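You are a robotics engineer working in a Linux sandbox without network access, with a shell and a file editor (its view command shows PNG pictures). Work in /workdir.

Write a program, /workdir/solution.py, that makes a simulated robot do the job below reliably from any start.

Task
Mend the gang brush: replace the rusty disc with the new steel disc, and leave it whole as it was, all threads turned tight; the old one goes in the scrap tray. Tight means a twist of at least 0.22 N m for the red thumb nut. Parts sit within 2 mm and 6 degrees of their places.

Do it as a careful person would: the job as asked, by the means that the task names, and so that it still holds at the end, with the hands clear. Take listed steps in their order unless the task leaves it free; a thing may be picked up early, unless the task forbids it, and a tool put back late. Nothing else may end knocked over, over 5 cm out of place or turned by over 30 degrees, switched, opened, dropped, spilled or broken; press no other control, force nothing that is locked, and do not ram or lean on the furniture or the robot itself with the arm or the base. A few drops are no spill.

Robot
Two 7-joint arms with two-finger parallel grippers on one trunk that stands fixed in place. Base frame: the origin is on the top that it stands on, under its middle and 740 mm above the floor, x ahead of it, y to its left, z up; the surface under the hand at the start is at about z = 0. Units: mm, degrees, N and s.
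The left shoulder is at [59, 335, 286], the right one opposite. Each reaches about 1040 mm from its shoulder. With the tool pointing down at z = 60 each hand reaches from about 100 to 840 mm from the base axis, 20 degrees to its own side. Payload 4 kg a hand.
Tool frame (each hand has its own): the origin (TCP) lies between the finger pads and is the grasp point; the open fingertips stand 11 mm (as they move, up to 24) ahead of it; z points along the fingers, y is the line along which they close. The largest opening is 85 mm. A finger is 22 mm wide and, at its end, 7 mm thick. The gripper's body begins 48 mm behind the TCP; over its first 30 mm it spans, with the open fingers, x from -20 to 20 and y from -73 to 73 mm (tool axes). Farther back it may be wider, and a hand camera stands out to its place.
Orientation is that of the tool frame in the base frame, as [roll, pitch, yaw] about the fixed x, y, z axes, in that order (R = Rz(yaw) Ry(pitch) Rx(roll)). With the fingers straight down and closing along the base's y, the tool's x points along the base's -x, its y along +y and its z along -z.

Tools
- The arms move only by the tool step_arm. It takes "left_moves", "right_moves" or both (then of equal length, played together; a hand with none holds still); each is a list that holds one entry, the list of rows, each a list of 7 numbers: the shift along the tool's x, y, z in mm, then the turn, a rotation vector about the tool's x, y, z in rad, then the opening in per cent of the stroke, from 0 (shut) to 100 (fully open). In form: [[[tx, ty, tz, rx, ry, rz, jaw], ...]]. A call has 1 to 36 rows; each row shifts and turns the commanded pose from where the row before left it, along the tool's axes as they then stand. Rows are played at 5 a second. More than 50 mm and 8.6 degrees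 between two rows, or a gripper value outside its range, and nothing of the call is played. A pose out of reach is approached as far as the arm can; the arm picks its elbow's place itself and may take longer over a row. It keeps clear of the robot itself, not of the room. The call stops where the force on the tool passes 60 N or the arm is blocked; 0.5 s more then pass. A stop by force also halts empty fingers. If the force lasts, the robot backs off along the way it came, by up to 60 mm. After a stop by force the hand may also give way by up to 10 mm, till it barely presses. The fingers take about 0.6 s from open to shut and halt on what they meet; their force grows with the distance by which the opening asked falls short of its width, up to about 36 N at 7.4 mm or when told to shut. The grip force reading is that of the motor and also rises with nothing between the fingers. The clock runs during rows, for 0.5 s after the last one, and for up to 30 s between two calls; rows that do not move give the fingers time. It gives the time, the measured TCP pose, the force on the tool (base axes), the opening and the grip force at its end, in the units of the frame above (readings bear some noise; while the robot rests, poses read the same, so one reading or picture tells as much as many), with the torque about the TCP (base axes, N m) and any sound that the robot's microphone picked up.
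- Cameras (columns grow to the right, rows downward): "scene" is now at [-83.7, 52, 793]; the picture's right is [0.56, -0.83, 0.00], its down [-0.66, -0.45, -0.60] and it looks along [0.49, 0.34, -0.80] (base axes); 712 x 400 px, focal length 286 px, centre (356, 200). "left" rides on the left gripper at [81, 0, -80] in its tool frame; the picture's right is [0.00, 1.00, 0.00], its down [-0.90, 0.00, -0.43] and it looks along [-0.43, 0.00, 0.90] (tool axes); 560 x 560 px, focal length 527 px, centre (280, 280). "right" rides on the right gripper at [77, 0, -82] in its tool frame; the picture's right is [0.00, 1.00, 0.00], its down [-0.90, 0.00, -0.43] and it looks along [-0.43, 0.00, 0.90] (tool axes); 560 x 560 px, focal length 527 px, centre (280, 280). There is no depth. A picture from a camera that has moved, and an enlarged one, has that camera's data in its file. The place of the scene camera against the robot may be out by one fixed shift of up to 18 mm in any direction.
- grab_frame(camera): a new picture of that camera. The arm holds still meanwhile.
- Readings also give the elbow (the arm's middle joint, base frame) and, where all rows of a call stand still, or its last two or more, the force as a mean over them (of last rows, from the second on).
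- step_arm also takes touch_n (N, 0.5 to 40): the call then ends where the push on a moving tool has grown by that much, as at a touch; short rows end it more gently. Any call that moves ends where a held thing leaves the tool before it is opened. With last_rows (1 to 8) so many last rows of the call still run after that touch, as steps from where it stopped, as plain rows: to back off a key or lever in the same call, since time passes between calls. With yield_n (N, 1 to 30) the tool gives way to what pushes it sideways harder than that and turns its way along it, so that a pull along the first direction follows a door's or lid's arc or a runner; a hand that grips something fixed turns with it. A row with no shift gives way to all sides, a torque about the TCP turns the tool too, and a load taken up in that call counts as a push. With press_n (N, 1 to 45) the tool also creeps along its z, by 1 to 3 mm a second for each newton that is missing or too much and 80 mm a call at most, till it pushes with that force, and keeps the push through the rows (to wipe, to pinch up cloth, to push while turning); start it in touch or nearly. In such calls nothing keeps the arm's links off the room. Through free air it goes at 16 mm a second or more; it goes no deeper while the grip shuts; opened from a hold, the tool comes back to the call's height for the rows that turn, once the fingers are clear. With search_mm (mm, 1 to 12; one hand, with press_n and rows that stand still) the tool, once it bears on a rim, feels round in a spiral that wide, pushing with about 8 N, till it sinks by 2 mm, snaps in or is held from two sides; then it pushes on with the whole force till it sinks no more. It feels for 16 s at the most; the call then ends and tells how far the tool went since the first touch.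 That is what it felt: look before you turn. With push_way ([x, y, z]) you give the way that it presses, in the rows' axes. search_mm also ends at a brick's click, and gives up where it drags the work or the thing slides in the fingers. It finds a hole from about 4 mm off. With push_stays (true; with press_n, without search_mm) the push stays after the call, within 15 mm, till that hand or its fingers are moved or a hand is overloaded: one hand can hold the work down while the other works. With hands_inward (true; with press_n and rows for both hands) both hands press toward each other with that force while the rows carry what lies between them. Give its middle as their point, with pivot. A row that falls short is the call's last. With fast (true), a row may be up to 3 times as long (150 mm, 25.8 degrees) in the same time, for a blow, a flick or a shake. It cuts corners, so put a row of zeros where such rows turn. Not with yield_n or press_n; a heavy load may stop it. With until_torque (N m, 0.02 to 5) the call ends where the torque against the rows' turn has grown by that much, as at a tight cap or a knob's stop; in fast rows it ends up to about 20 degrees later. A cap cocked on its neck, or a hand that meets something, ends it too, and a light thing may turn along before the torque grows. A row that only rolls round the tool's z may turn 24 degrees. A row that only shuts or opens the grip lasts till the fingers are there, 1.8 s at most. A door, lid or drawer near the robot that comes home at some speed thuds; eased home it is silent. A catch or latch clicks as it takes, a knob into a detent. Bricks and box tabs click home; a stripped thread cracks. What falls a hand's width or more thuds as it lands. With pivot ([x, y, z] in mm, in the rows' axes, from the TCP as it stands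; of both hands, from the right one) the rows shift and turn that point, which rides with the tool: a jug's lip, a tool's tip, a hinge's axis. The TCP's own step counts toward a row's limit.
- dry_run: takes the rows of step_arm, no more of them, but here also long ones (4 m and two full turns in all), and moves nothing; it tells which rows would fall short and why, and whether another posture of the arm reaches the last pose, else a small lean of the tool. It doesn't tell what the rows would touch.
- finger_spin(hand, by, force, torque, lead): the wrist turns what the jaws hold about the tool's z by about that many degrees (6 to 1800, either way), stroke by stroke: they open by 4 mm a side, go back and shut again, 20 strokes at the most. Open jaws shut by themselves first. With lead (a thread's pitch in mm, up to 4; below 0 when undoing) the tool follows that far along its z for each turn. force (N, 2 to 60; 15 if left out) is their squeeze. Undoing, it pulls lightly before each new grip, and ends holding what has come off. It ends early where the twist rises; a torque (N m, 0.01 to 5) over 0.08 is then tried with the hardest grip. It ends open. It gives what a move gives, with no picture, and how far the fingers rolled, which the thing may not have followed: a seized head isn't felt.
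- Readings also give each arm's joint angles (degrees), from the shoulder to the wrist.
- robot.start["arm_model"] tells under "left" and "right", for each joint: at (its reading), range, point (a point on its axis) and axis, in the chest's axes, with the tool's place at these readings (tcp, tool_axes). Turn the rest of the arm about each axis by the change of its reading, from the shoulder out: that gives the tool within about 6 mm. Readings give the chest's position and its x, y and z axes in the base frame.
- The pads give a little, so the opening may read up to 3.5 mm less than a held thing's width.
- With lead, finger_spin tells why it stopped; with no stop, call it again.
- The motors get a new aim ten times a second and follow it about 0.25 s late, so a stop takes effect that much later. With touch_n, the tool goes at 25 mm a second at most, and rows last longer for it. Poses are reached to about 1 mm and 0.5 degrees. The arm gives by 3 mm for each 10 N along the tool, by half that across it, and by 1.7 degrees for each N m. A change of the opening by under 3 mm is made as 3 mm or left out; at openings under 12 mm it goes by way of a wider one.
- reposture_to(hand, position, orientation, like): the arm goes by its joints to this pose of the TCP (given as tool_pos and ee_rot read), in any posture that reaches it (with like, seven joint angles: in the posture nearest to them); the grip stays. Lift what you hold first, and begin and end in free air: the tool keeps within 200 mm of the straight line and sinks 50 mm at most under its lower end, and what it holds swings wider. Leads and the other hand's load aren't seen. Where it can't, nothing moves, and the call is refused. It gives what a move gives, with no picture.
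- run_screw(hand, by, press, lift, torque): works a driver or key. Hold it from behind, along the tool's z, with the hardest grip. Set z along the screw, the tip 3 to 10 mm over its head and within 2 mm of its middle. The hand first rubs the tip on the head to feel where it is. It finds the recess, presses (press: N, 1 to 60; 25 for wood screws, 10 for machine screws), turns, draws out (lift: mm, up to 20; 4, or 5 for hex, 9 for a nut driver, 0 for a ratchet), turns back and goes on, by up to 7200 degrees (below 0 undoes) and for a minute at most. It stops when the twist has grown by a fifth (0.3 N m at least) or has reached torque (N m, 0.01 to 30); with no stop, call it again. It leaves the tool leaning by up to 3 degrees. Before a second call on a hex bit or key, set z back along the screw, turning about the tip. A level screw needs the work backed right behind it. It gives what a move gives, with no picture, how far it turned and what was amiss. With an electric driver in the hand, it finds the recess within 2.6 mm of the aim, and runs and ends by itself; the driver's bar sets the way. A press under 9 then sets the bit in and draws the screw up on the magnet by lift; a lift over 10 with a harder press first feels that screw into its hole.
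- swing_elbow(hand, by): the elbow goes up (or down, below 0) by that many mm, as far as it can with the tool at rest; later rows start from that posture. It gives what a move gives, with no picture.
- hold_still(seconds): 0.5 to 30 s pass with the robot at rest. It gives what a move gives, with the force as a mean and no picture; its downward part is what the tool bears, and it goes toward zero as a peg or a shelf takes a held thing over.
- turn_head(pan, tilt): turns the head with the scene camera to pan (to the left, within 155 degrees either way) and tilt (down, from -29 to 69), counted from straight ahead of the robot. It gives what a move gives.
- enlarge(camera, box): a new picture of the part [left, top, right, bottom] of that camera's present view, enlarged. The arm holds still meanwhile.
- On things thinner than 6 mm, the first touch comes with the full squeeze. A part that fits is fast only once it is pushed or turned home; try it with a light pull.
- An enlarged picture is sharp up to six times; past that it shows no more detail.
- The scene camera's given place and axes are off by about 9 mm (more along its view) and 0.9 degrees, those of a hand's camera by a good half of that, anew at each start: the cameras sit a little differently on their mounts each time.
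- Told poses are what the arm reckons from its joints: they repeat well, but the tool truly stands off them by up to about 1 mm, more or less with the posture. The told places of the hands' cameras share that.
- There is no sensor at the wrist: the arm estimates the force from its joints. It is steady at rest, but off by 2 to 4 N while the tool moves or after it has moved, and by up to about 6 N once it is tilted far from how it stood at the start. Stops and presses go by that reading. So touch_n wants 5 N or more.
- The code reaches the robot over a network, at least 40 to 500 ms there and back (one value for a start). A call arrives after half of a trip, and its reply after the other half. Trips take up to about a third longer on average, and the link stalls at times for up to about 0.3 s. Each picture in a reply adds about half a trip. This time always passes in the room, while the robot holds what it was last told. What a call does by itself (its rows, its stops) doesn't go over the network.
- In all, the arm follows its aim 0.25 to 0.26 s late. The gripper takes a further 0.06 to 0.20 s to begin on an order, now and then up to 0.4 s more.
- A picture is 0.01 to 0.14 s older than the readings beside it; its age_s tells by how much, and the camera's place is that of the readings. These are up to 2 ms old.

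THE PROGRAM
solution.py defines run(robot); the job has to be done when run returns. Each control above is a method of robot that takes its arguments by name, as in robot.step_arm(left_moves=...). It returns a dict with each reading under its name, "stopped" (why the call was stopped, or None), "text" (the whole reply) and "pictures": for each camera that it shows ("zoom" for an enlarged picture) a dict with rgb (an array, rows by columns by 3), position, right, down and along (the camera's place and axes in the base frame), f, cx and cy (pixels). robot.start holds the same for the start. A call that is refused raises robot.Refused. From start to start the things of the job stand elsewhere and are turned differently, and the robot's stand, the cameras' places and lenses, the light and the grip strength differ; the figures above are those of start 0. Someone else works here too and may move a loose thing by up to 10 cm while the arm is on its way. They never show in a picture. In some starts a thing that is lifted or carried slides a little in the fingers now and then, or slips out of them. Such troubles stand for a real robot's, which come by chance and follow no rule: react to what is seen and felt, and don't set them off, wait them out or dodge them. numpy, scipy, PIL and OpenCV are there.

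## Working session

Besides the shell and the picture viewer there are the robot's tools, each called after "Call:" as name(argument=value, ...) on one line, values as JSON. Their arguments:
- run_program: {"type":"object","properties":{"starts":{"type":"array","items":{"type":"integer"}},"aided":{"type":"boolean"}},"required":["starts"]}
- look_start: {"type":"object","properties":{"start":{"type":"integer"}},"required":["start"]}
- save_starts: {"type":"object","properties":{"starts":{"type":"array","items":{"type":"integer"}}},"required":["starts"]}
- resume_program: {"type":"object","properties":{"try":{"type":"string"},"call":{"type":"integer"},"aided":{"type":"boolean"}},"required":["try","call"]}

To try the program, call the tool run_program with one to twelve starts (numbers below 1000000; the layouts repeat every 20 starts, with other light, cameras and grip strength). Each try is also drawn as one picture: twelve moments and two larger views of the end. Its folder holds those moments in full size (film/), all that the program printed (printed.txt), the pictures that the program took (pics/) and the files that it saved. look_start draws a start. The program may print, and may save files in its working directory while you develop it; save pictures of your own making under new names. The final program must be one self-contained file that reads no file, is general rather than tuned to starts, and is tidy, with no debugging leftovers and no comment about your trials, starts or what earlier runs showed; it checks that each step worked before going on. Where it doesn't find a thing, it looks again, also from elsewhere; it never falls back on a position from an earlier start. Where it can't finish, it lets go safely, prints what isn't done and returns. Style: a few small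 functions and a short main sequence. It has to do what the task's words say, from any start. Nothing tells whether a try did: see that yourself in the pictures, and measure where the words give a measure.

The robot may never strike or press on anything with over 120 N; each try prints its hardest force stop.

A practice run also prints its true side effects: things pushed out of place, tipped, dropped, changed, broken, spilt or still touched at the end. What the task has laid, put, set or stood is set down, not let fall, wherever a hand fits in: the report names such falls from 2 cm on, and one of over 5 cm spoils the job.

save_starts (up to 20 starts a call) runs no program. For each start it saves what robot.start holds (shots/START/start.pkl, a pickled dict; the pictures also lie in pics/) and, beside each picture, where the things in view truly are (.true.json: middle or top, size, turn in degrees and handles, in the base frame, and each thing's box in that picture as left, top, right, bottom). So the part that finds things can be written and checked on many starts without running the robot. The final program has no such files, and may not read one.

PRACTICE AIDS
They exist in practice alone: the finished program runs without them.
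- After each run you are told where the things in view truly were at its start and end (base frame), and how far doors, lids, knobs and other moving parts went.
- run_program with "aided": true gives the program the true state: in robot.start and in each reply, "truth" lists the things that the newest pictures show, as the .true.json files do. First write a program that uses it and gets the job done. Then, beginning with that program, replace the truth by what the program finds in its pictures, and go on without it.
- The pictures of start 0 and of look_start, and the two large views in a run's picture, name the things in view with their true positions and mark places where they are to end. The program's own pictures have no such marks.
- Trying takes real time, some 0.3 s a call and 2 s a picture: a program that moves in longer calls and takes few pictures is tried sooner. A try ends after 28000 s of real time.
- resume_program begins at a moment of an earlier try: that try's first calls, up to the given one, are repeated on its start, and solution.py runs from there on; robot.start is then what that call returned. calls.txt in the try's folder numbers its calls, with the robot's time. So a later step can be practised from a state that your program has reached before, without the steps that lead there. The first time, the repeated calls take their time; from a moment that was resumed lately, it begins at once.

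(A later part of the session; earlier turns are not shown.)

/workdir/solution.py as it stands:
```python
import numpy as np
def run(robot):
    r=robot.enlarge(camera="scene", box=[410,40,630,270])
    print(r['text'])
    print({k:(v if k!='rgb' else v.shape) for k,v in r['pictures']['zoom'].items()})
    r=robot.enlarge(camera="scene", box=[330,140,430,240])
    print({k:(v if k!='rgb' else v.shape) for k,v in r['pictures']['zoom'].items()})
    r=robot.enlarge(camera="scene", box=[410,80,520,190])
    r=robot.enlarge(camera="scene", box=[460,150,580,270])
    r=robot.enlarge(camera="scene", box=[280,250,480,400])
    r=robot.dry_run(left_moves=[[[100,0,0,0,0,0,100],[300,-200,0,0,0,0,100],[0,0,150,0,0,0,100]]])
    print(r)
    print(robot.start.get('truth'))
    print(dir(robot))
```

Call:
run_program(starts=[1], aided=true)

```text
start 1: the program ran to its end; ended at 1 s after 6 calls; force stops 0; side effects: none; picture: runs/003_start1/film.png
truly, at the start (base frame, mm): steel disc middle [138.0, 165.0, 6.0], turned 139.0 degrees; brass disc middle [184.0, 283.0, 82.0], turned -135.0 degrees; steel disc middle [184.0, 283.0, 106.0], turned -135.0 degrees; red thumb nut middle [184.0, 283.0, 122.0], turned -135.0 degrees; rusty disc middle [184.0, 283.0, 58.0], turned -135.0 degrees; scrap top [290.0, 460.0, 4.0], turned -135.0 degrees; leaflet middle [389.0, 60.0, 133.0], turned -119.0 degrees; scrap tray middle [290.0, 460.0, 15.0], turned -135.0 degrees; brass impeller middle [559.0, 559.0, 9.0], turned -135.0 degrees; seal carton middle [474.0, 643.0, 10.0], turned -51.0 degrees
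truly, at the end (base frame, mm): steel disc middle [138.0, 165.0, 6.0], turned 139.0 degrees; brass disc middle [184.0, 283.0, 82.0], turned -135.0 degrees; steel disc middle [184.0, 283.0, 106.0], turned -135.0 degrees; red thumb nut middle [184.0, 283.0, 122.0], turned -135.0 degrees; rusty disc middle [184.0, 283.0, 58.0], turned -135.0 degrees; scrap top [290.0, 460.0, 4.0], turned -135.0 degrees; leaflet middle [389.0, 60.0, 133.0], turned -119.0 degrees; scrap tray middle [290.0, 460.0, 15.0], turned -135.0 degrees; brass impeller middle [559.0, 559.0, 9.0], turned -135.0 degrees; seal carton middle [474.0, 643.0, 10.0], turned -51.0 degrees
 -135.0, 'tilt': 0, 'foot_top_z': [52.0, 64.0]}, {'name': 'scrap', 'top': [290.0, 460.0, 4.0], 'size': [124.0, 104.0], 'yaw': -135.0}, {'name': 'leaflet', 'centre': [389.0, 60.0, 133.0], 'size': [420.0, 193.0, 265.0], 'yaw': -119.0, 'tilt': 0, 'foot_top_z': [0.0, 265.0]}, {'name': 'scrap tray', 'centre': [290.0, 460.0, 15.0], 'size': [130.0, 110.0, 30.0], 'yaw': -135.0, 'tilt': 0, 'foot_top_z': [0.0, 30.0]}, {'name': 'brass impeller', 'centre': [559.0, 559.0, 9.0], 'size': [52.0, 52.0, 18.0], 'yaw': -135.0, 'tilt': 0, 'foot_top_z': [0.0, 18.0]}, {'name': 'seal carton', 'centre': [474.0, 643.0, 10.0], 'size': [72.0, 48.0, 19.0], 'yaw': -51.0, 'tilt': 0, 'foot_top_z': [0.0, 19.0]}], 'pictures': {}}
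[{'name': 'steel disc', 'centre': [138.0, 165.0, 6.0], 'size': [55.0, 54.0, 12.0], 'yaw': 139.0, 'tilt': 0, 'foot_top_z': [0.0, 12.0]}, {'name': 'brass disc', 'centre': [184.0, 283.0, 82.0], 'size': [55.0, 54.0, 12.0], 'yaw': -135.0, 'tilt': 0, 'foot_top_z': [76.0, 88.0]}, {'name': 'steel disc', 'centre': [184.0, 283.0, 106.0], 'size': [55.0, 54.0, 12.0], 'yaw': -135.0, 'tilt': 0, 'foot_top_z': [100.0, 112.0]}, {'name': 'red thumb nut', 'centre': [184.0, 283.0, 122.0], 'size': [34.0, 34.0, 20.0], 'yaw': -135.0, 'tilt': 0, 'foot_top_z': [112.0, 132.0]}, {'name': 'rusty disc', 'centre': [184.0, 283.0, 58.0], 'size': [55.0, 54.0, 12.0], 'yaw': -135.0, 'tilt': 0, 'foot_top_z': [52.0, 64.0]}, {'name': 'scrap', 'top': [290.0, 460.0, 4.0], 'size': [124.0, 104.0], 'yaw': -135.0}, {'name': 'leaflet', 'centre': [389.0, 60.0, 133.0], 'size': [420.0, 193.0, 265.0], 'yaw': -119.0, 'tilt': 0, 'foot_top_z': [0.0, 265.0]}, {'name': 'scrap tray', 'centre': [290.0, 460.0, 15.0], 'size': [130.0, 110.0, 30.0], 'yaw': -135.0, 'tilt': 0, 'foot_top_z': [0.0, 30.0]}, {'name': 'brass impeller', 'centre': [559.0, 559.0, 9.0], 'size': [52.0, 52.0, 18.0], 'yaw': -135.0, 'tilt': 0, 'foot_top_z': [0.0, 18.0]}, {'name': 'seal carton', 'centre': [474.0, 643.0, 10.0], 'size': [72.0, 48.0, 19.0], 'yaw': -51.0, 'tilt': 0, 'foot_top_z': [0.0, 19.0]}]
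['Refused', '__class__', '__delattr__', '__dict__', '__dir__', '__doc__', '__eq__', '__firstlineno__', '__format__', '__ge__', '__getattr__', '__getattribute__', '__getstate__', '__gt__', '__hash__', '__init__', '__init_subclass__', '__le__', '__lt__', '__module__', '__ne__', '__new__', '__reduce__', '__reduce_ex__', '__repr__', '__setattr__', '__sizeof__', '__static_attributes__', '__str__', '__subclasshook__', '__weakref__', '_answer', '_n', 'start']
```

```bash
cd /workdir; ls runs/003_start1 runs/003_start1/pics; cut -c1-900 runs/003_start1/printed.txt | head -40; cat runs/003_start1/calls.txt
```

```text
runs/003_start1:
calls.txt
film
film.png
pics
printed.txt
solution.py

runs/003_start1/pics:
000_left.json
000_left.png
000_right.json
000_right.png
000_scene.json
000_scene.png
001_zoom.json
001_zoom.png
002_zoom.json
002_zoom.png
003_zoom.json
003_zoom.png
004_zoom.json
004_zoom.png
005_zoom.json
005_zoom.png
1.74 times; it has an f, cx and cy of its own
{'position': array([-106.3,   45.5,  773.5]), 'right': array([ 0.646 , -0.7633,  0.    ]), 'down': array([-0.7023, -0.5944, -0.3918]), 'along': array([ 0.2991,  0.2531, -0.9201]), 'f': 565.0, 'cx': 92.9, 'cy': 278.3, 'age_s': 0.09, 'rgb': (400, 712, 3)}
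{'position': array([-106.3,   45.5,  773.5]), 'right': array([ 0.646 , -0.7633,  0.    ]), 'down': array([-0.7023, -0.5944, -0.3918]), 'along': array([ 0.2991,  0.2531, -0.9201]), 'f': 1299.5, 'cx': 260.0, 'cy': 240.0, 'age_s': 0.103, 'rgb': (400, 712, 3)}
{'stopped': None, 'text': "left hand would fall short: row 2, 3 (row 2: the arm would meet the robot's body; short by 38.0 mm and 0.0 degrees; no clear posture reaches the last pose from here)", 'left hand would fall short': "row 2, 3 (row 2: the arm would meet the robot's body; short by 38.0 mm and 0.0 degrees; no clear posture reaches the last pose from here)", 'truth': [{'name': 'steel disc', 'centre': [138.0, 165.0, 6.0], 'size': [55.0, 54.0, 12.0], 'yaw': 139.0, 'tilt': 0, 'foot_top_z': [0.0, 12.0]}, {'name': 'brass disc', 'centre': [184.0, 283.0, 82.0], 'size': [55.0, 54.0, 12.0], 'yaw': -135.0, 'tilt': 0, 'foot_top_z': [76.0, 88.0]}, {'name': 'steel disc', 'centre': [184.0, 283.0, 106.0], 'size': [55.0, 54.0, 12.0], 'yaw': -135.0, 'tilt': 0, 'foot_top_z': [100.0, 112.0]}, {'name': 'red thumb nut', 'centre': [184.0, 283.0, 122.0], 'size': [34.0, 34.0, 20.0], 'yaw': -135.0, 'tilt': 
[{'name': 'steel disc', 'centre': [138.0, 165.0, 6.0], 'size': [55.0, 54.0, 12.0], 'yaw': 139.0, 'tilt': 0, 'foot_top_z': [0.0, 12.0]}, {'name': 'brass disc', 'centre': [184.0, 283.0, 82.0], 'size': [55.0, 54.0, 12.0], 'yaw': -135.0, 'tilt': 0, 'foot_top_z': [76.0, 88.0]}, {'name': 'steel disc', 'centre': [184.0, 283.0, 106.0], 'size': [55.0, 54.0, 12.0], 'yaw': -135.0, 'tilt': 0, 'foot_top_z': [100.0, 112.0]}, {'name': 'red thumb nut', 'centre': [184.0, 283.0, 122.0], 'size': [34.0, 34.0, 20.0], 'yaw': -135.0, 'tilt': 0, 'foot_top_z': [112.0, 132.0]}, {'name': 'rusty disc', 'centre': [184.0, 283.0, 58.0], 'size': [55.0, 54.0, 12.0], 'yaw':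 -135.0, 'tilt': 0, 'foot_top_z': [52.0, 64.0]}, {'name': 'scrap', 'top': [290.0, 460.0, 4.0], 'size': [124.0, 104.0], 'yaw': -135.0}, {'name': 'leaflet', 'centre': [389.0, 60.0, 133.0], 'size': [420.0, 193.0, 265.0], 'yaw': -119.0, 'tilt': 0, 'foot_to
['Refused', '__class__', '__delattr__', '__dict__', '__dir__', '__doc__', '__eq__', '__firstlineno__', '__format__', '__ge__', '__getattr__', '__getattribute__', '__getstate__', '__gt__', '__hash__', '__init__', '__init_subclass__', '__le__', '__lt__', '__module__', '__ne__', '__new__', '__reduce__', '__reduce_ex__', '__repr__', '__setattr__', '__sizeof__', '__static_attributes__', '__str__', '__subclasshook__', '__weakref__', '_answer', '_n', 'start']
1 0.1 s enlarge
2 0.3 s enlarge
3 0.4 s enlarge
4 0.6 s enlarge
5 0.8 s enlarge
6 0.9 s dry_run
```

View /workdir/runs/003_start1/pics/001_zoom.png

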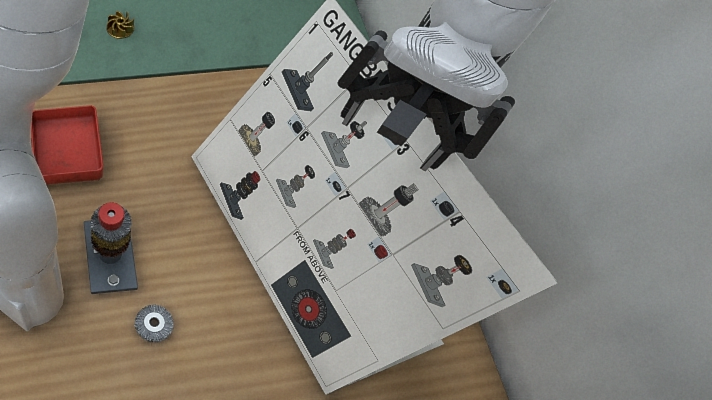

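View /workdir/runs/003_start1/pics/002_zoom.png

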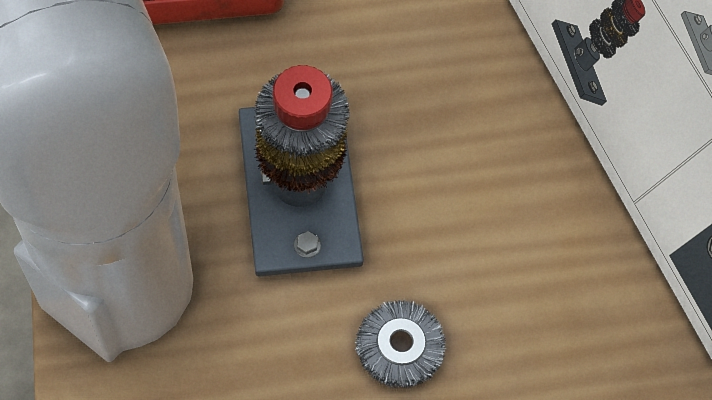

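View /workdir/runs/003_start1/pics/003_zoom.png

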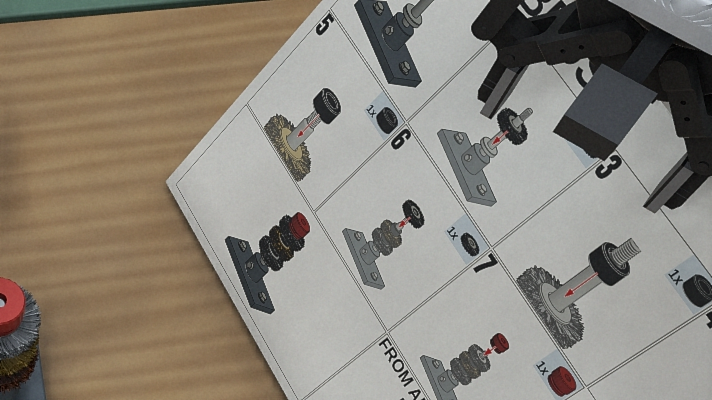

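View /workdir/runs/003_start1/film.png

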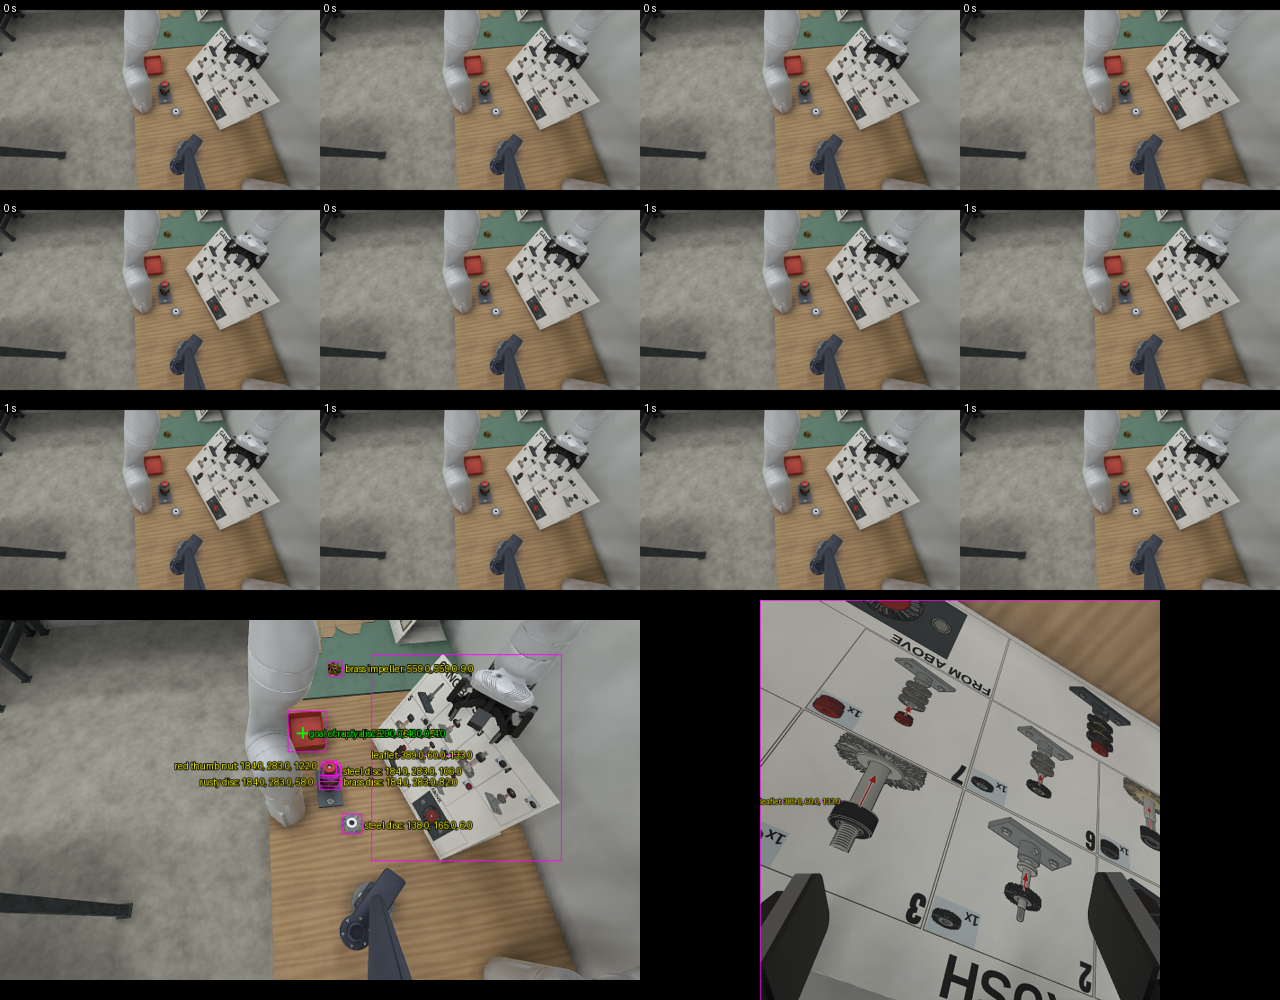

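View /workdir/runs/003_start1/pics/005_zoom.png

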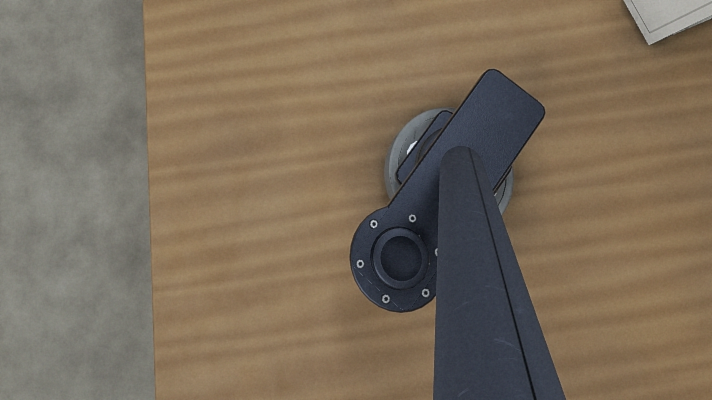

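```bash
mkdir -p /workdir/dev; cd /workdir/dev; cat > lib.py <<'E'
import time
import numpy as np
from scipy.spatial.transform import Rotation as Rot
np.set_printoptions(precision=2, suppress=True, linewidth=160)
UP=np.array([0,0,1.])
def frame(heading, lean):
    h=np.array([np.cos(np.radians(heading)),np.sin(np.radians(heading)),0]); s,c=np.sin(np.radians(lean)),np.cos(np.radians(lean))
    x=c*h+s*UP; z=s*h-c*UP
    return np.column_stack([x,np.cross(z,x),z])
class Kin:
    def __init__(s, start, hand):
        m=start['arm_model'][hand]; c=np.array(start['chest position'])
        s.at=np.array(m['at']); s.rng=np.array(m['range']); s.pt=np.array(m['point'])+c; s.ax=np.array(m['axis']); s.ax/=np.linalg.norm(s.ax,axis=1)[:,None]
        s.tcp=np.array(m['tcp'])+c; s.R=np.array(m['tool_axes']).T
    def fk(s,q):
        R=np.eye(3); t=np.zeros(3); P=[];A=[]
        for i in range(7):
            P.append(R@s.pt[i]+t); A.append(R@s.ax[i])
            Q=Rot.from_rotvec(s.ax[i]*np.radians(q[i]-s.at[i])).as_matrix()
            t=R@(s.pt[i]-Q@s.pt[i])+t; R=R@Q
        return R@s.tcp+t, R@s.R, np.array(P), np.array(A)
    def ik(s,p,R,q0,it=100):
        q=np.array(q0,float)
        for _ in range(it):
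            t,Q,P,A=s.fk(q)
            e=np.r_[(p-t)/300,Rot.from_matrix(R@Q.T).as_rotvec()]
            if np.linalg.norm(e)<1e-4: return q
            J=np.vstack([np.cross(A,t-P).T/300,A.T])
            d=J.T@np.linalg.solve(J@J.T+1e-3*np.eye(6),e)
            q=np.clip(q+np.degrees(d)*min(1,0.3/np.abs(d).max()),s.rng[:,0],s.rng[:,1])
        return None
class Bot:
    def __init__(s,robot):
        s.r=robot; s.last=dict(robot.start); s.jaw={h:100. for h in('left','right')}
    def call(s,name,quiet=False,**k):
        t=time.time(); r=getattr(s.r,name)(**k)
        s.last.update(r)
        if not quiet:
            h=k.get('hand') or ('left' if 'left_moves' in k else 'right')
            print(name,h,'t',r.get('time_s'),'stop',r.get('stopped'),r.get(h+'_tool_pos'),r.get(h+'_ee_rot'),'F',r.get(h+'_wrist_force'),'T',r.get(h+'_torque'),'open',r.get(h+'_opening'),r.get(h+'_finger_force'),'q',r.get(h+'_joint angles'),list(r.get('pictures',{})),'%.1fs'%(time.time()-t))
        return r
    def pose(s,h):
        return np.array(s.last[h+'_tool_pos']),Rot.from_euler('xyz',s.last[h+'_ee_rot'],degrees=True).as_matrix()
    def rows(s,h,way,jaw=None,step=40,turn=8):
        p,R=s.pose(h); rows=[]
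        if jaw is not None: s.jaw[h]=jaw
        for p1,R1 in way:
            p1=np.array(p1,float); R1=R if R1 is None else R1
            rv=Rot.from_matrix(R.T@R1).as_rotvec()
            n=int(max(1,np.ceil(np.linalg.norm(p1-p)/step),np.ceil(np.degrees(np.linalg.norm(rv))/turn)))
            d=(p1-p)/n
            for i in range(n):
                rows.append([*map(float,R.T@d),*map(float,rv/n),float(s.jaw[h])]); R=R@Rot.from_rotvec(rv/n).as_matrix()
            p=p1
        return rows
    def go(s,h,way,jaw=None,step=40,still=0,**k):
        rows=s.rows(h,way,jaw,step); rows+=[[0,0,0,0,0,0,s.jaw[h]]]*still
        for i in range(0,len(rows),36):
            r=s.call('step_arm',**{h+'_moves':[rows[i:i+36]]},**k)
        return r
    def grip(s,h,jaw):
        s.jaw[h]=jaw
        return s.call('step_arm',**{h+'_moves':[[[0,0,0,0,0,0,jaw]]]})
    def dry(s,h,way):
        return s.r.dry_run(**{h+'_moves':[s.rows(h,way,None,1000,90)]})['text']
    def repo(s,h,p,R,like=None):
        k={} if like is None else {'like':[float(x) for x in like]}
        return s.call('reposture_to',hand=h,position=[float(x) for x in p],orientation=[float(x) for x in Rot.from_matrix(R).as_euler('xyz',degrees=True)],**k)
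E
cat > t1.py <<'E'
from lib import *
import pickle
st=pickle.load(open('../shots/1/start.pkl','rb'))
for h in ('left','right'):
    k=Kin(st,h); print(h); 
    for x in k.fk(np.zeros(7)): print(x)
    st2=pickle.load(open('../shots/5/start.pkl','rb'))
    print(k.fk(st2[h+'_joint angles'])[:2], st2[h+'_tool_pos'])
for s in range(20):
    st=pickle.load(open(f'../shots/{s}/start.pkl','rb')); p=st['pictures']['scene']; print(st['head pan, tilt'],p['position'],p['along'],p['f'],st['pictures']['left']['f'],st['pictures']['left']['position']-st['left_tool_pos'],st['pictures']['right']['position']-st['right_tool_pos'])
E
python3 t1.py
```

```text
left
[  59.74  328.35 1330.42]
[[-1.  0.  0.]
 [-0. -1. -0.]
 [ 0. -0.  1.]]
[[  59.9   329.8   157.4 ]
 [  59.87  335.17  285.7 ]
 [  59.84  341.56  496.12]
 [  59.81  335.21  706.53]
 [  59.85  328.75  914.99]
 [  59.87  328.58 1020.92]
 [  59.83  328.36 1188.32]]
[[ 0.  0. -1.]
 [-0.  1.  0.]
 [-0. -0.  1.]
 [-0.  1.  0.]
 [-0. -0.  1.]
 [-0.  1.  0.]
 [ 0. -0.  1.]]
(array([355.66, 548.32, 417.49]), array([[-1., -0.,  0.],
       [-0.,  1., -0.],
       [-0., -0., -1.]])) [356.3, 548.6, 417.4]
right
[  60.01 -328.84 1330.36]
[[-1. -0.  0.]
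 [ 0. -1.  0.]
 [ 0.  0.  1.]]
[[  59.9  -330.2   157.4 ]
 [  59.87 -335.54  285.7 ]
 [  59.88 -341.96  496.13]
 [  59.93 -335.57  706.55]
 [  59.99 -329.16  914.95]
 [  59.96 -329.03 1020.86]
 [  59.98 -328.83 1188.36]]
[[ 0.  0.  1.]
 [ 0.  1.  0.]
 [-0.  0. -1.]
 [ 0.  1. -0.]
 [-0.  0. -1.]
 [ 0.  1. -0.]
 [-0. -0. -1.]]
(array([371.57,  56.38, 310.84]), array([[-1., -0., -0.],
       [-0.,  1.,  0.],
       [ 0.,  0., -1.]])) [371.9, 56.0, 310.8]
[34.3, 53.2] [-83.7  52.  793. ] [ 0.49  0.34 -0.8 ] 286.3 526.9 [-80.7  -0.3  78.7] [-76.1   0.6  80.4]
[40.2, 66.9] [-106.3   45.5  773.5] [ 0.3   0.25 -0.92] 324.9 526.9 [-76.7  -0.3  80.4] [-76.9   0.8  80.2]
[41.9, 56.8] [-95.2  58.2 787.4] [ 0.41  0.37 -0.84] 302.4 526.9 [-76.7   0.5  80.7] [-76.9  -0.4  81. ]
[58.4, 49.6] [-109.    83.   799.1] [ 0.34  0.55 -0.76] 330.9 526.9 [-77.   -0.2  80.4] [-76.6   0.5  80.7]
[72.7, 63.7] [-137.4   72.5  777.6] [ 0.13  0.42 -0.9 ] 260.8 526.9 [-76.3  -0.4  80.3] [-77.1   0.6  80.4]
[58.2, 62.1] [-118.6   66.8  779.8] [ 0.25  0.4  -0.88] 315.7 526.9 [-77.5  -0.4  80.4] [-76.5   0.6  80.8]
[56.5, 65.1] [-119.5   61.3  775.7] [ 0.23  0.35 -0.91] 262.9 526.9 [-77.1  -0.1  80.5] [-76.3   0.1  80.3]
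[20.1, 68.8] [-97.   23.  771.3] [ 0.34  0.12 -0.93] 323.0 526.9 [-76.9   0.3  80.5] [-77.1  -0.2  80.5]
[63.1, 62.8] [-124.9   69.1  778.8] [ 0.21  0.41 -0.89] 302.1 526.9 [-76.9   0.3  80.7] [-77.8   0.   80.8]
[43.7, 60.8] [-101.6   55.8  781.5] [ 0.35  0.34 -0.87] 277.0 526.9 [-76.5   0.   80.4] [-77.5  -0.2  80.5]
[72.4, 57.5] [-134.    82.   786.4] [ 0.16  0.51 -0.84] 267.7 526.9 [-76.7   0.   80.8] [-76.9   0.5  80.5]
[61.6, 68.8] [-128.1   59.   771.3] [ 0.17  0.32 -0.93] 281.1 526.9 [-76.6   0.   80.1] [-77.4   0.4  80.3]
[38.0, 54.5] [-88.6  55.8 791. ] [ 0.46  0.36 -0.81] 274.5 526.9 [-77.2   0.2  80.8] [-76.4  -0.3  80.7]
[70.5, 66.1] [-136.    67.7  774.6] [ 0.14  0.38 -0.91] 316.6 526.9 [-77.4   0.2  80.5] [-76.4  -0.4  80.7]
[32.4, 61.2] [-92.3  42.9 781. ] [ 0.41  0.26 -0.88] 320.0 526.9 [-77.1   0.6  80.7] [-76.7  -0.4  80.7]
[57.9, 63.4] [-119.4   64.9  778. ] [ 0.24  0.38 -0.89] 270.4 526.9 [-76.4   0.7  80.3] [-77.7  -0.4  80.6]
[59.8, 66.9] [-124.5   60.9  773.5] [ 0.2   0.34 -0.92] 327.4 526.9 [-77.   -0.1  80.5] [-76.7   0.5  80.4]
[63.8, 52.8] [-119.    83.4  793.7] [ 0.27  0.54 -0.8 ] 257.3 526.9 [-76.5   0.1  80.1] [-77.5   0.2  80.4]
[40.4, 49.3] [-85.6  63.4 799.6] [ 0.5   0.42 -0.76] 323.4 526.9 [-76.9  -0.4  80.6] [-73.4   0.1  74.2]
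[31.4, 63.8] [-95.3  39.5 777.5] [ 0.38  0.23 -0.9 ] 300.0 526.9 [-76.8   0.1  80.6] [-77.3  -0.1  80.3]
```

```bash
cd /workdir/dev; cat > e1.py <<'E'
def run(robot):
    b=Bot(robot)
    T={(t['name'],t.get('centre',[0,0,0])[2]):t for t in robot.start['truth']}
    c=np.array(T[('red thumb nut',122)]['centre']); c[2]=0
    kl=Kin(robot.start,'left'); kr=Kin(robot.start,'right')
    q=np.array([-135,10,0,80,0,90,-90.]); p,R,_,_=kl.fk(q); print(p,R)
    r=b.repo('left',p,R,q); print(r['text'])
    r=b.go('right',[((371,58,380),None),(c+[0,0,380],frame(90,0)),(c+[0,0,250],frame(30,0))]); print(r['text'])
    r=b.go('right',[(c+[0,0,190],frame(30,0))])
    r=b.go('right',[(c+[0,0,140],frame(30,0))],jaw=60)
    r=b.call('finger_spin',hand='right',by=-180,lead=-2,force=30); print(r['text'])
    b.call('grab_frame',camera='right')
E
cat lib.py e1.py > ../solution.py
```

```text
(no output)
```

Call:
run_program(starts=[1], aided=true)

```text
start 1: the program ran to its end; ended at 46 s after 6 calls; force stops 0; side effects: none; picture: runs/004_start1/film.png
truly, at the start (base frame, mm): steel disc middle [138.0, 165.0, 6.0], turned 139.0 degrees; brass disc middle [184.0, 283.0, 82.0], turned -135.0 degrees; steel disc middle [184.0, 283.0, 106.0], turned -135.0 degrees; red thumb nut middle [184.0, 283.0, 122.0], turned -135.0 degrees; rusty disc middle [184.0, 283.0, 58.0], turned -135.0 degrees; scrap top [290.0, 460.0, 4.0], turned -135.0 degrees; leaflet middle [389.0, 60.0, 133.0], turned -119.0 degrees; scrap tray middle [290.0, 460.0, 15.0], turned -135.0 degrees; brass impeller middle [559.0, 559.0, 9.0], turned -135.0 degrees; seal carton middle [474.0, 643.0, 10.0], turned -51.0 degrees
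truly, at the end (base frame, mm): steel disc middle [138.0, 165.0, 6.0], turned 139.0 degrees; brass disc middle [184.0, 283.0, 82.0], turned -135.0 degrees; steel disc middle [184.0, 283.0, 106.0], turned -135.0 degrees; red thumb nut middle [184.0, 283.0, 123.0], turned 45.0 degrees; rusty disc middle [184.0, 283.0, 58.0], turned -135.0 degrees; scrap top [290.0, 460.0, 4.0], turned -135.0 degrees; scrap tray middle [290.0, 460.0, 15.0], turned -135.0 degrees; leaflet middle [389.0, 60.0, 133.0], turned -119.0 degrees
 [180.0, -0.5, 95.6] F [0.0, -0.3, -0.2] T [0.05, 0.07, 0.11] open 85.2 0.1 q [77.1, 51.7, 0.6, 11.5, -0.7, 116.4, 18.6] [] 3.8s
time_s: 12.1
left_tool_pos: [-212.9, 604.6, 390.5]
left_ee_rot: [179.9, 0.2, -134.9]
left_wrist_force: [1.3, -2.1, 1.8]
left_torque: [0.34, 0.27, 0.04]
left_opening: 85.2
left_finger_force: 0.1
left_joint angles: [-129.4, 9.8, 7.2, 80.4, -1.4, 89.8, -88.6]
left_elbow: [10.0, 381.9, 700.0]
right_tool_pos: [195.5, 267.8, 378.8]
right_ee_rot: [180.0, -0.5, 95.6]
right_wrist_force: [0.0, -0.3, -0.2]
right_torque: [0.05, 0.07, 0.11]
right_opening: 85.2
right_finger_force: 0.1
right_joint angles: [77.1, 51.7, 0.6, 11.5, -0.7, 116.4, 18.6]
right_elbow: [139.0, -9.0, 546.9]
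right hand out of reach, approached as far as the arm can: row 15 (row 15: joint 6 at its end (1 is at the shoulder); short by 19.0 mm and 6.0 degrees)
right joints allow a turn about the tool's z of: [190.0, -160.0]
chest position: [-0.1, -0.2, 285.7]
chest axes: [[1.0, 0.0, 0.0], [0.0, 1.0, 0.0], [0.0, 0.0, 1.0]]
head pan, tilt: [40.2, 66.9]
step_arm right t 14.5 stop None [184.2, 282.9, 190.2] [179.5, 0.1, 29.9] F [-0.1, -0.2, 0.4] T [0.08, 0.15, 0.32] open 85.2 0.1 q [82.6, 49.3, 10.3, 52.1, -7.6, 79.6, -44.5] [] 1.6s
step_arm right t 15.7 stop None [183.5, 282.6, 139.9] [-179.7, -0.1, 29.9] F [0.8, 1.8, 0.3] T [-0.24, 0.1, -0.02] open 51.1 0.0 q [82.5, 50.8, 9.5, 58.5, -8.0, 71.0, -43.9] [] 1.1s
finger_spin right t 45.4 stop None [183.9, 282.6, 140.5] [-179.9, 0.1, 29.2] F [0.4, 0.1, 0.2] T [-0.11, 0.13, 0.14] open 48.7 0.1 q [80.9, 50.9, 5.8, 57.8, -4.9, 71.4, -46.4] [] 42.7s
time_s: 45.4
left_tool_pos: [-212.9, 604.6, 390.6]
left_ee_rot: [179.9, 0.2, -134.9]
left_wrist_force: [1.3, -2.1, 1.6]
left_mean force: [1.35, -2.15, 1.63]
left_torque: [0.35, 0.26, 0.05]
left_opening: 85.2
left_finger_force: 0.1
left_joint angles: [-129.4, 9.7, 7.2, 80.4, -1.4, 89.8, -88.6]
left_elbow: [10.0, 381.9, 700.0]
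right_tool_pos: [183.9, 282.6, 140.5]
right_ee_rot: [-179.9, 0.1, 29.2]
right_wrist_force: [0.4, 0.1, 0.2]
right_mean force: [0.4, 0.04, 0.16]
right_torque: [-0.11, 0.13, 0.14]
right_opening: 48.7
right_finger_force: 0.1
right_joint angles: [80.9, 50.9, 5.8, 57.8, -4.9, 71.4, -46.4]
right_elbow: [116.9, -8.1, 551.0]
chest position: [-0.1, -0.2, 285.7]
chest axes: [[1.0, 0.0, 0.0], [0.0, 1.0, 0.0], [0.0, 0.0, 1.0]]
head pan, tilt: [40.2, 66.9]
fingers rolled: -180.0
strokes: 3
grab_frame right t None stop None None None F None T None open None None q None ['right'] 1.0s
```

```bash
cd /workdir; d=$(ls -d runs/* | tail -1); cat $d/printed.txt; ls $d/pics
```

```text
[-213.14  604.62  390.58] [[-0.71 -0.71 -0.  ]
 [-0.71  0.71 -0.  ]
 [ 0.   -0.   -1.  ]]
reposture_to left t 7.9 stop None [-213.2, 604.4, 390.8] [179.9, 0.2, -134.8] F [1.3, -2.2, 1.7] T [0.35, 0.26, 0.04] open 85.2 0.0 q [-129.5, 9.7, 7.2, 80.4, -1.4, 89.8, -88.6] [] 6.7s
time_s: 7.9
left_tool_pos: [-213.2, 604.4, 390.8]
left_ee_rot: [179.9, 0.2, -134.8]
left_wrist_force: [1.3, -2.2, 1.7]
left_torque: [0.35, 0.26, 0.04]
left_opening: 85.2
left_finger_force: 0.0
left_joint angles: [-129.5, 9.7, 7.2, 80.4, -1.4, 89.8, -88.6]
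left_elbow: [10.0, 381.9, 700.0]
right_tool_pos: [371.3, 58.6, 287.0]
right_ee_rot: [180.0, 0.0, 180.0]
right_wrist_force: [0.0, 0.3, 0.2]
right_torque: [0.0, 0.02, 0.0]
right_opening: 85.2
right_finger_force: 0.1
right_joint angles: [52.2, 26.9, 1.7, 75.0, -0.8, 78.2, 129.5]
right_elbow: [180.9, -183.1, 660.9]
chest position: [-0.1, -0.2, 285.7]
chest axes: [[1.0, 0.0, 0.0], [0.0, 1.0, 0.0], [0.0, 0.0, 1.0]]
head pan, tilt: [40.2, 66.9]
step_arm right t 12.1 stop None [195.5, 267.8, 378.8] [180.0, -0.5, 95.6] F [0.0, -0.3, -0.2] T [0.05, 0.07, 0.11] open 85.2 0.1 q [77.1, 51.7, 0.6, 11.5, -0.7, 116.4, 18.6] [] 3.8s
time_s: 12.1
left_tool_pos: [-212.9, 604.6, 390.5]
left_ee_rot: [179.9, 0.2, -134.9]
left_wrist_force: [1.3, -2.1, 1.8]
left_torque: [0.34, 0.27, 0.04]
left_opening: 85.2
left_finger_force: 0.1
left_joint angles: [-129.4, 9.8, 7.2, 80.4, -1.4, 89.8, -88.6]
left_elbow: [10.0, 381.9, 700.0]
right_tool_pos: [195.5, 267.8, 378.8]
right_ee_rot: [180.0, -0.5, 95.6]
right_wrist_force: [0.0, -0.3, -0.2]
right_torque: [0.05, 0.07, 0.11]
right_opening: 85.2
right_finger_force: 0.1
right_joint angles: [77.1, 51.7, 0.6, 11.5, -0.7, 116.4, 18.6]
right_elbow: [139.0, -9.0, 546.9]
right hand out of reach, approached as far as the arm can: row 15 (row 15: joint 6 at its end (1 is at the shoulder); short by 19.0 mm and 6.0 degrees)
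right joints allow a turn about the tool's z of: [190.0, -160.0]
chest position: [-0.1, -0.2, 285.7]
chest axes: [[1.0, 0.0, 0.0], [0.0, 1.0, 0.0], [0.0, 0.0, 1.0]]
head pan, tilt: [40.2, 66.9]
step_arm right t 14.5 stop None [184.2, 282.9, 190.2] [179.5, 0.1, 29.9] F [-0.1, -0.2, 0.4] T [0.08, 0.15, 0.32] open 85.2 0.1 q [82.6, 49.3, 10.3, 52.1, -7.6, 79.6, -44.5] [] 1.6s
step_arm right t 15.7 stop None [183.5, 282.6, 139.9] [-179.7, -0.1, 29.9] F [0.8, 1.8, 0.3] T [-0.24, 0.1, -0.02] open 51.1 0.0 q [82.5, 50.8, 9.5, 58.5, -8.0, 71.0, -43.9] [] 1.1s
finger_spin right t 45.4 stop None [183.9, 282.6, 140.5] [-179.9, 0.1, 29.2] F [0.4, 0.1, 0.2] T [-0.11, 0.13, 0.14] open 48.7 0.1 q [80.9, 50.9, 5.8, 57.8, -4.9, 71.4, -46.4] [] 42.7s
time_s: 45.4
left_tool_pos: [-212.9, 604.6, 390.6]
left_ee_rot: [179.9, 0.2, -134.9]
left_wrist_force: [1.3, -2.1, 1.6]
left_mean force: [1.35, -2.15, 1.63]
left_torque: [0.35, 0.26, 0.05]
left_opening: 85.2
left_finger_force: 0.1
left_joint angles: [-129.4, 9.7, 7.2, 80.4, -1.4, 89.8, -88.6]
left_elbow: [10.0, 381.9, 700.0]
right_tool_pos: [183.9, 282.6, 140.5]
right_ee_rot: [-179.9, 0.1, 29.2]
right_wrist_force: [0.4, 0.1, 0.2]
right_mean force: [0.4, 0.04, 0.16]
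right_torque: [-0.11, 0.13, 0.14]
right_opening: 48.7
right_finger_force: 0.1
right_joint angles: [80.9, 50.9, 5.8, 57.8, -4.9, 71.4, -46.4]
right_elbow: [116.9, -8.1, 551.0]
chest position: [-0.1, -0.2, 285.7]
chest axes: [[1.0, 0.0, 0.0], [0.0, 1.0, 0.0], [0.0, 0.0, 1.0]]
head pan, tilt: [40.2, 66.9]
fingers rolled: -180.0
strokes: 3
grab_frame right t None stop None None None F None T None open None None q None ['right'] 1.0s
000_left.json
000_left.png
000_right.json
000_right.png
000_scene.json
000_scene.png
009_right.json
009_right.png
```

View /workdir/runs/004_start1/pics/009_right.png

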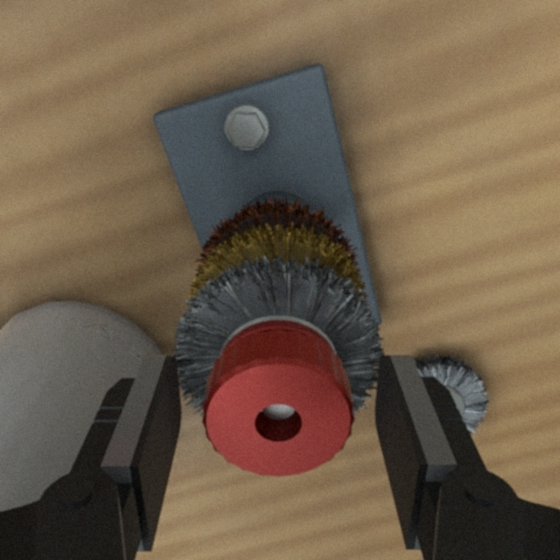

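View /workdir/runs/004_start1/film.png

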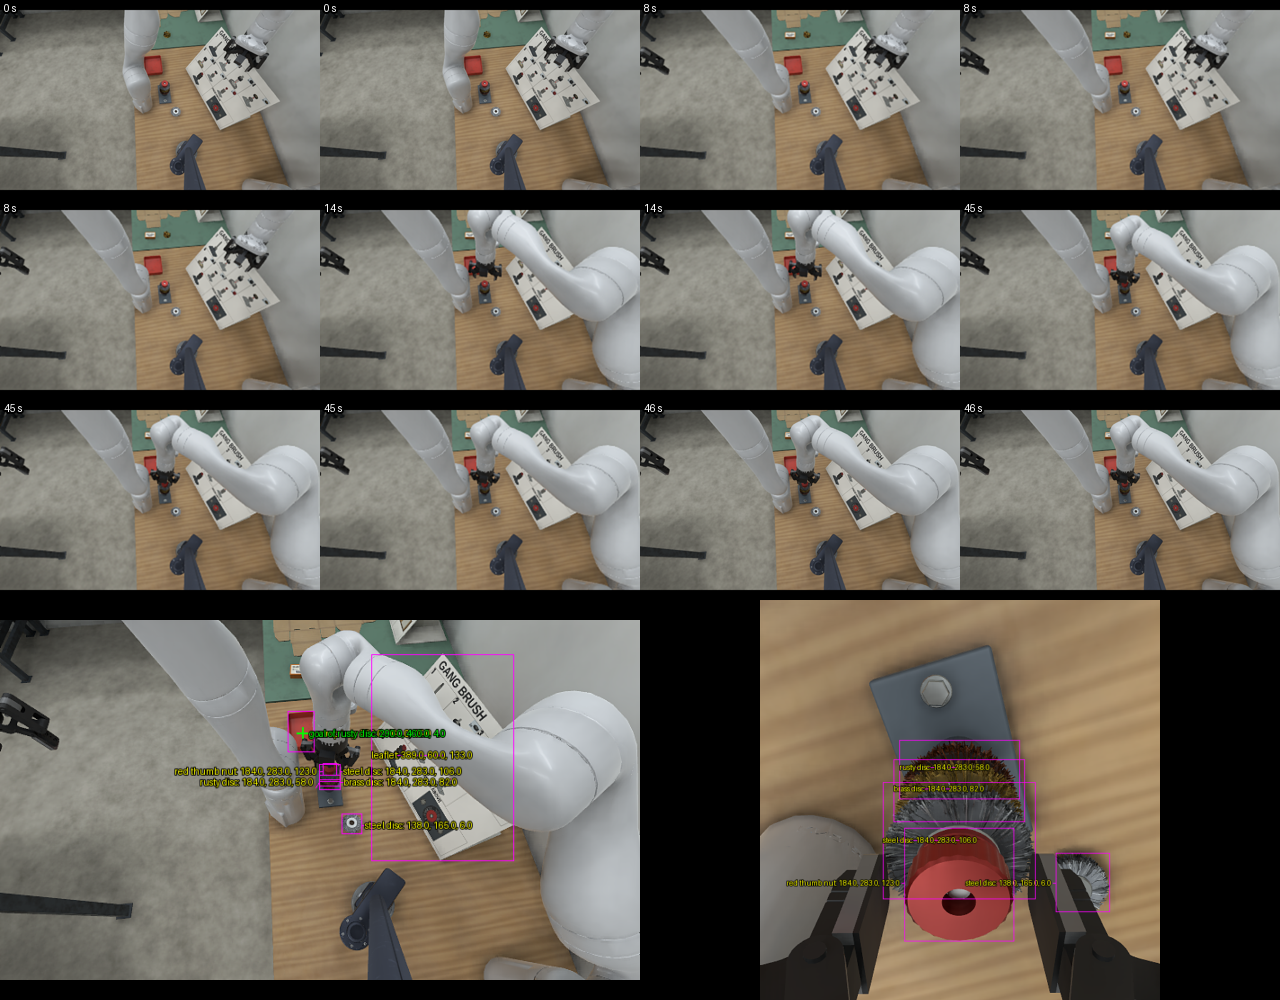

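```bash
cd /workdir/dev; python3 - <<'E'
s=open('lib.py').read()
s=s.replace("""            print(name,h,'t',r.get('time_s'),'stop',r.get('stopped'),r.get(h+'_tool_pos'),r.get(h+'_ee_rot'),'F',r.get(h+'_wrist_force'),'T',r.get(h+'_torque'),'open',r.get(h+'_opening'),r.get(h+'_finger_force'),'q',r.get(h+'_joint angles'),list(r.get('pictures',{})),'%.1fs'%(time.time()-t))
""","""            if 'time_s' in r: print(name[:6],h[0],r.get('time_s'),r.get('stopped') or '',r.get(h+'_tool_pos'),r.get(h+'_ee_rot'),'F',r.get(h+'_wrist_force'),'T',r.get(h+'_torque'),'o',r.get(h+'_opening'),r.get(h+'_finger_force'),*(['q',r.get(h+'_joint angles')] if s.showq else []),'%.1fs'%(time.time()-t))
            for l in r['text'].split('\\n'):
                if not l.startswith(('left_','right_','chest','head','time_s')) and 'joints allow' not in l and 'f, cx' not in l and l.strip(): print('     !!',l)
""").replace("s.r=robot;","s.r=robot; s.showq=False;")
open('lib.py','w').write(s)
E
cat > e2.py <<'E'
def run(robot):
    b=Bot(robot); h='right'
    b.call('hold_still',seconds=0.5)
    c=np.array([183.9,282.6,0]); b.jaw[h]=52
    z=140.5
    def roll(deg,dz,jaw,**k):
        n=int(np.ceil(abs(deg)/23)); 
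        return b.call('step_arm',right_moves=[[[0,0,-dz/n,0,0,-np.radians(deg)/n,jaw]]*n],**k)
    b.go(h,[(c+[0,0,z],frame(-80,0))])
    for i in range(20):
        b.grip(h,0)
        roll(180,1.0,0)
        r=b.call('step_arm',right_moves=[[[0,0,-3,0,0,0,0],[0,0,0,0,0,0,0],[0,0,0,0,0,0,0]]])
        if i%3==0:
            t=b.call('grab_frame',camera='right'); print([ (x['centre'],x['yaw'],x['tilt']) for x in t['truth'] if 'nut' in x['name']])
        if r['right_wrist_force'][2]>-4 and i>1: break
        b.call('step_arm',right_moves=[[[0,0,3,0,0,0,0]]],quiet=True)
        b.call('step_arm',right_moves=[[[0,0,0,0,0,0,52]]],quiet=True)
        roll(-180,0,52,quiet=True)
    t=b.call('grab_frame',camera='right'); print([ (x['centre'],x['yaw'],x['tilt']) for x in t['truth'] if 'nut' in x['name']])
E
cat lib.py e2.py > ../solution.py
```

```text
(no output)
```

Call:
resume_program(try="runs/004_start1", call=4, aided=true)

```text
start 1: the program ran to its end; ended at 143 s after 76 calls; force stops 0; side effects: gb nut is still touched; picture: runs/005_start1/film.png
truly, at the start (base frame, mm): steel disc middle [138.0, 165.0, 6.0], turned 139.0 degrees; brass disc middle [184.0, 283.0, 82.0], turned -135.0 degrees; steel disc middle [184.0, 283.0, 106.0], turned -135.0 degrees; red thumb nut middle [184.0, 283.0, 122.0], turned -135.0 degrees; rusty disc middle [184.0, 283.0, 58.0], turned -135.0 degrees; scrap top [290.0, 460.0, 4.0], turned -135.0 degrees; leaflet middle [389.0, 60.0, 133.0], turned -119.0 degrees; scrap tray middle [290.0, 460.0, 15.0], turned -135.0 degrees; brass impeller middle [559.0, 559.0, 9.0], turned -135.0 degrees; seal carton middle [474.0, 643.0, 10.0], turned -51.0 degrees
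truly, at the end (base frame, mm): steel disc middle [138.0, 165.0, 6.0], turned 139.0 degrees; brass disc middle [184.0, 283.0, 82.0], turned -135.0 degrees; steel disc middle [184.0, 283.0, 106.0], turned -135.0 degrees; red thumb nut middle [184.0, 283.0, 133.0], turned -125.0 degrees; rusty disc middle [184.0, 283.0, 58.0], turned -135.0 degrees; scrap top [290.0, 460.0, 4.0], turned -135.0 degrees; scrap tray middle [290.0, 460.0, 15.0], turned -135.0 degrees; leaflet middle [389.0, 60.0, 133.0], turned -119.0 degrees
3 1.9s
step_a r 77.6  [183.2, 283.0, 145.4] [179.8, 0.0, 100.5] F [-3.5, 2.3, -0.9] T [0.23, -0.16, -0.02] o 33.5 31.2 6.1s
step_a r 78.8  [183.3, 283.0, 145.4] [179.9, 0.0, 100.5] F [-3.1, 3.5, -4.9] T [0.28, -0.1, -0.04] o 33.5 31.1 2.1s
step_a r 85.4  [183.6, 282.5, 145.0] [179.9, 0.1, -79.9] F [-0.2, 0.8, 2.0] T [0.04, 0.13, 0.12] o 33.5 32.0 2.4s
step_a r 88.3  [183.2, 282.9, 145.8] [179.8, 0.0, 100.6] F [-2.7, 2.0, -3.0] T [0.13, -0.13, 0.1] o 33.2 31.5 6.0s
step_a r 89.5  [183.3, 283.0, 145.8] [179.9, 0.1, 100.6] F [-2.3, 3.9, -7.2] T [0.12, -0.1, 0.12] o 33.2 31.3 2.2s
     !! taken
[([184.0, 283.0, 127.0], 52.0, 0)]
step_a r 95.9  [183.8, 282.6, 146.5] [-179.9, -0.1, -79.9] F [-1.8, -0.3, -0.2] T [0.16, -0.07, 0.16] o 33.2 31.9 1.2s
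step_a r 98.8  [183.6, 282.9, 146.9] [179.8, -0.1, 100.6] F [-2.3, 2.7, -2.5] T [-0.06, 0.25, 0.14] o 33.2 31.6 6.0s
step_a r 100.0  [183.6, 282.9, 146.9] [180.0, -0.2, 100.6] F [-1.9, 4.8, -6.8] T [-0.02, 0.27, 0.15] o 33.2 32.0 1.6s
step_a r 106.3  [183.7, 283.4, 147.5] [179.9, 0.0, -79.7] F [-0.7, 2.9, -0.3] T [-0.15, 0.07, 0.19] o 33.2 31.1 2.0s
step_a r 109.2  [183.5, 282.2, 148.0] [179.7, 0.1, 100.4] F [-3.0, -2.9, -1.1] T [-0.21, -0.24, 0.02] o 33.2 31.7 4.8s
step_a r 110.4  [183.5, 282.2, 148.1] [179.6, 0.2, 100.5] F [-3.0, -1.6, -5.4] T [-0.14, -0.32, 0.04] o 33.2 31.8 2.7s
step_a r 116.9  [183.7, 282.3, 147.9] [-180.0, 0.0, -79.8] F [-2.1, -1.8, 1.4] T [0.0, -0.2, 0.19] o 32.9 31.2 2.2s
step_a r 119.8  [183.5, 283.1, 148.4] [179.9, -0.3, 100.7] F [-2.2, 1.6, -1.5] T [0.09, 0.15, 0.23] o 32.9 32.3 4.4s
step_a r 121.0  [183.5, 283.1, 148.5] [180.0, -0.4, 100.7] F [-1.9, 3.5, -5.9] T [0.14, 0.19, 0.23] o 32.9 31.3 1.6s
     !! taken
[([184.0, 283.0, 129.0], -126.0, 0)]
step_a r 127.7  [183.7, 282.3, 148.9] [179.9, -0.1, -79.7] F [-0.9, -1.0, 0.5] T [0.04, 0.06, 0.06] o 32.9 31.3 1.4s
step_a r 130.7  [183.5, 283.4, 149.4] [179.9, -0.2, 100.7] F [-3.5, 2.0, -1.2] T [0.19, 0.03, -0.1] o 32.9 31.6 5.1s
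step_a r 131.9  [183.5, 283.4, 149.4] [179.9, -0.3, 100.8] F [-3.0, 3.7, -5.9] T [0.24, -0.06, -0.07] o 32.9 32.0 2.0s
step_a r 138.6  [183.4, 283.2, 150.3] [180.0, 0.1, -79.9] F [-1.5, 3.0, 2.2] T [0.07, -0.05, 0.18] o 32.9 31.3 2.0s
step_a r 141.5  [183.9, 282.8, 150.9] [-179.7, 0.1, 100.5] F [-2.8, -2.0, -0.3] T [0.06, -0.18, 0.08] o 32.9 31.3 5.7s
step_a r 142.7  [184.4, 282.8, 153.0] [-179.9, 0.2, 100.1] F [-0.3, -0.3, -0.2] T [0.05, -0.01, 0.0] o 32.9 31.1 1.9s
     !! taken
[([184.0, 283.0, 133.0], -125.0, 0)]
```

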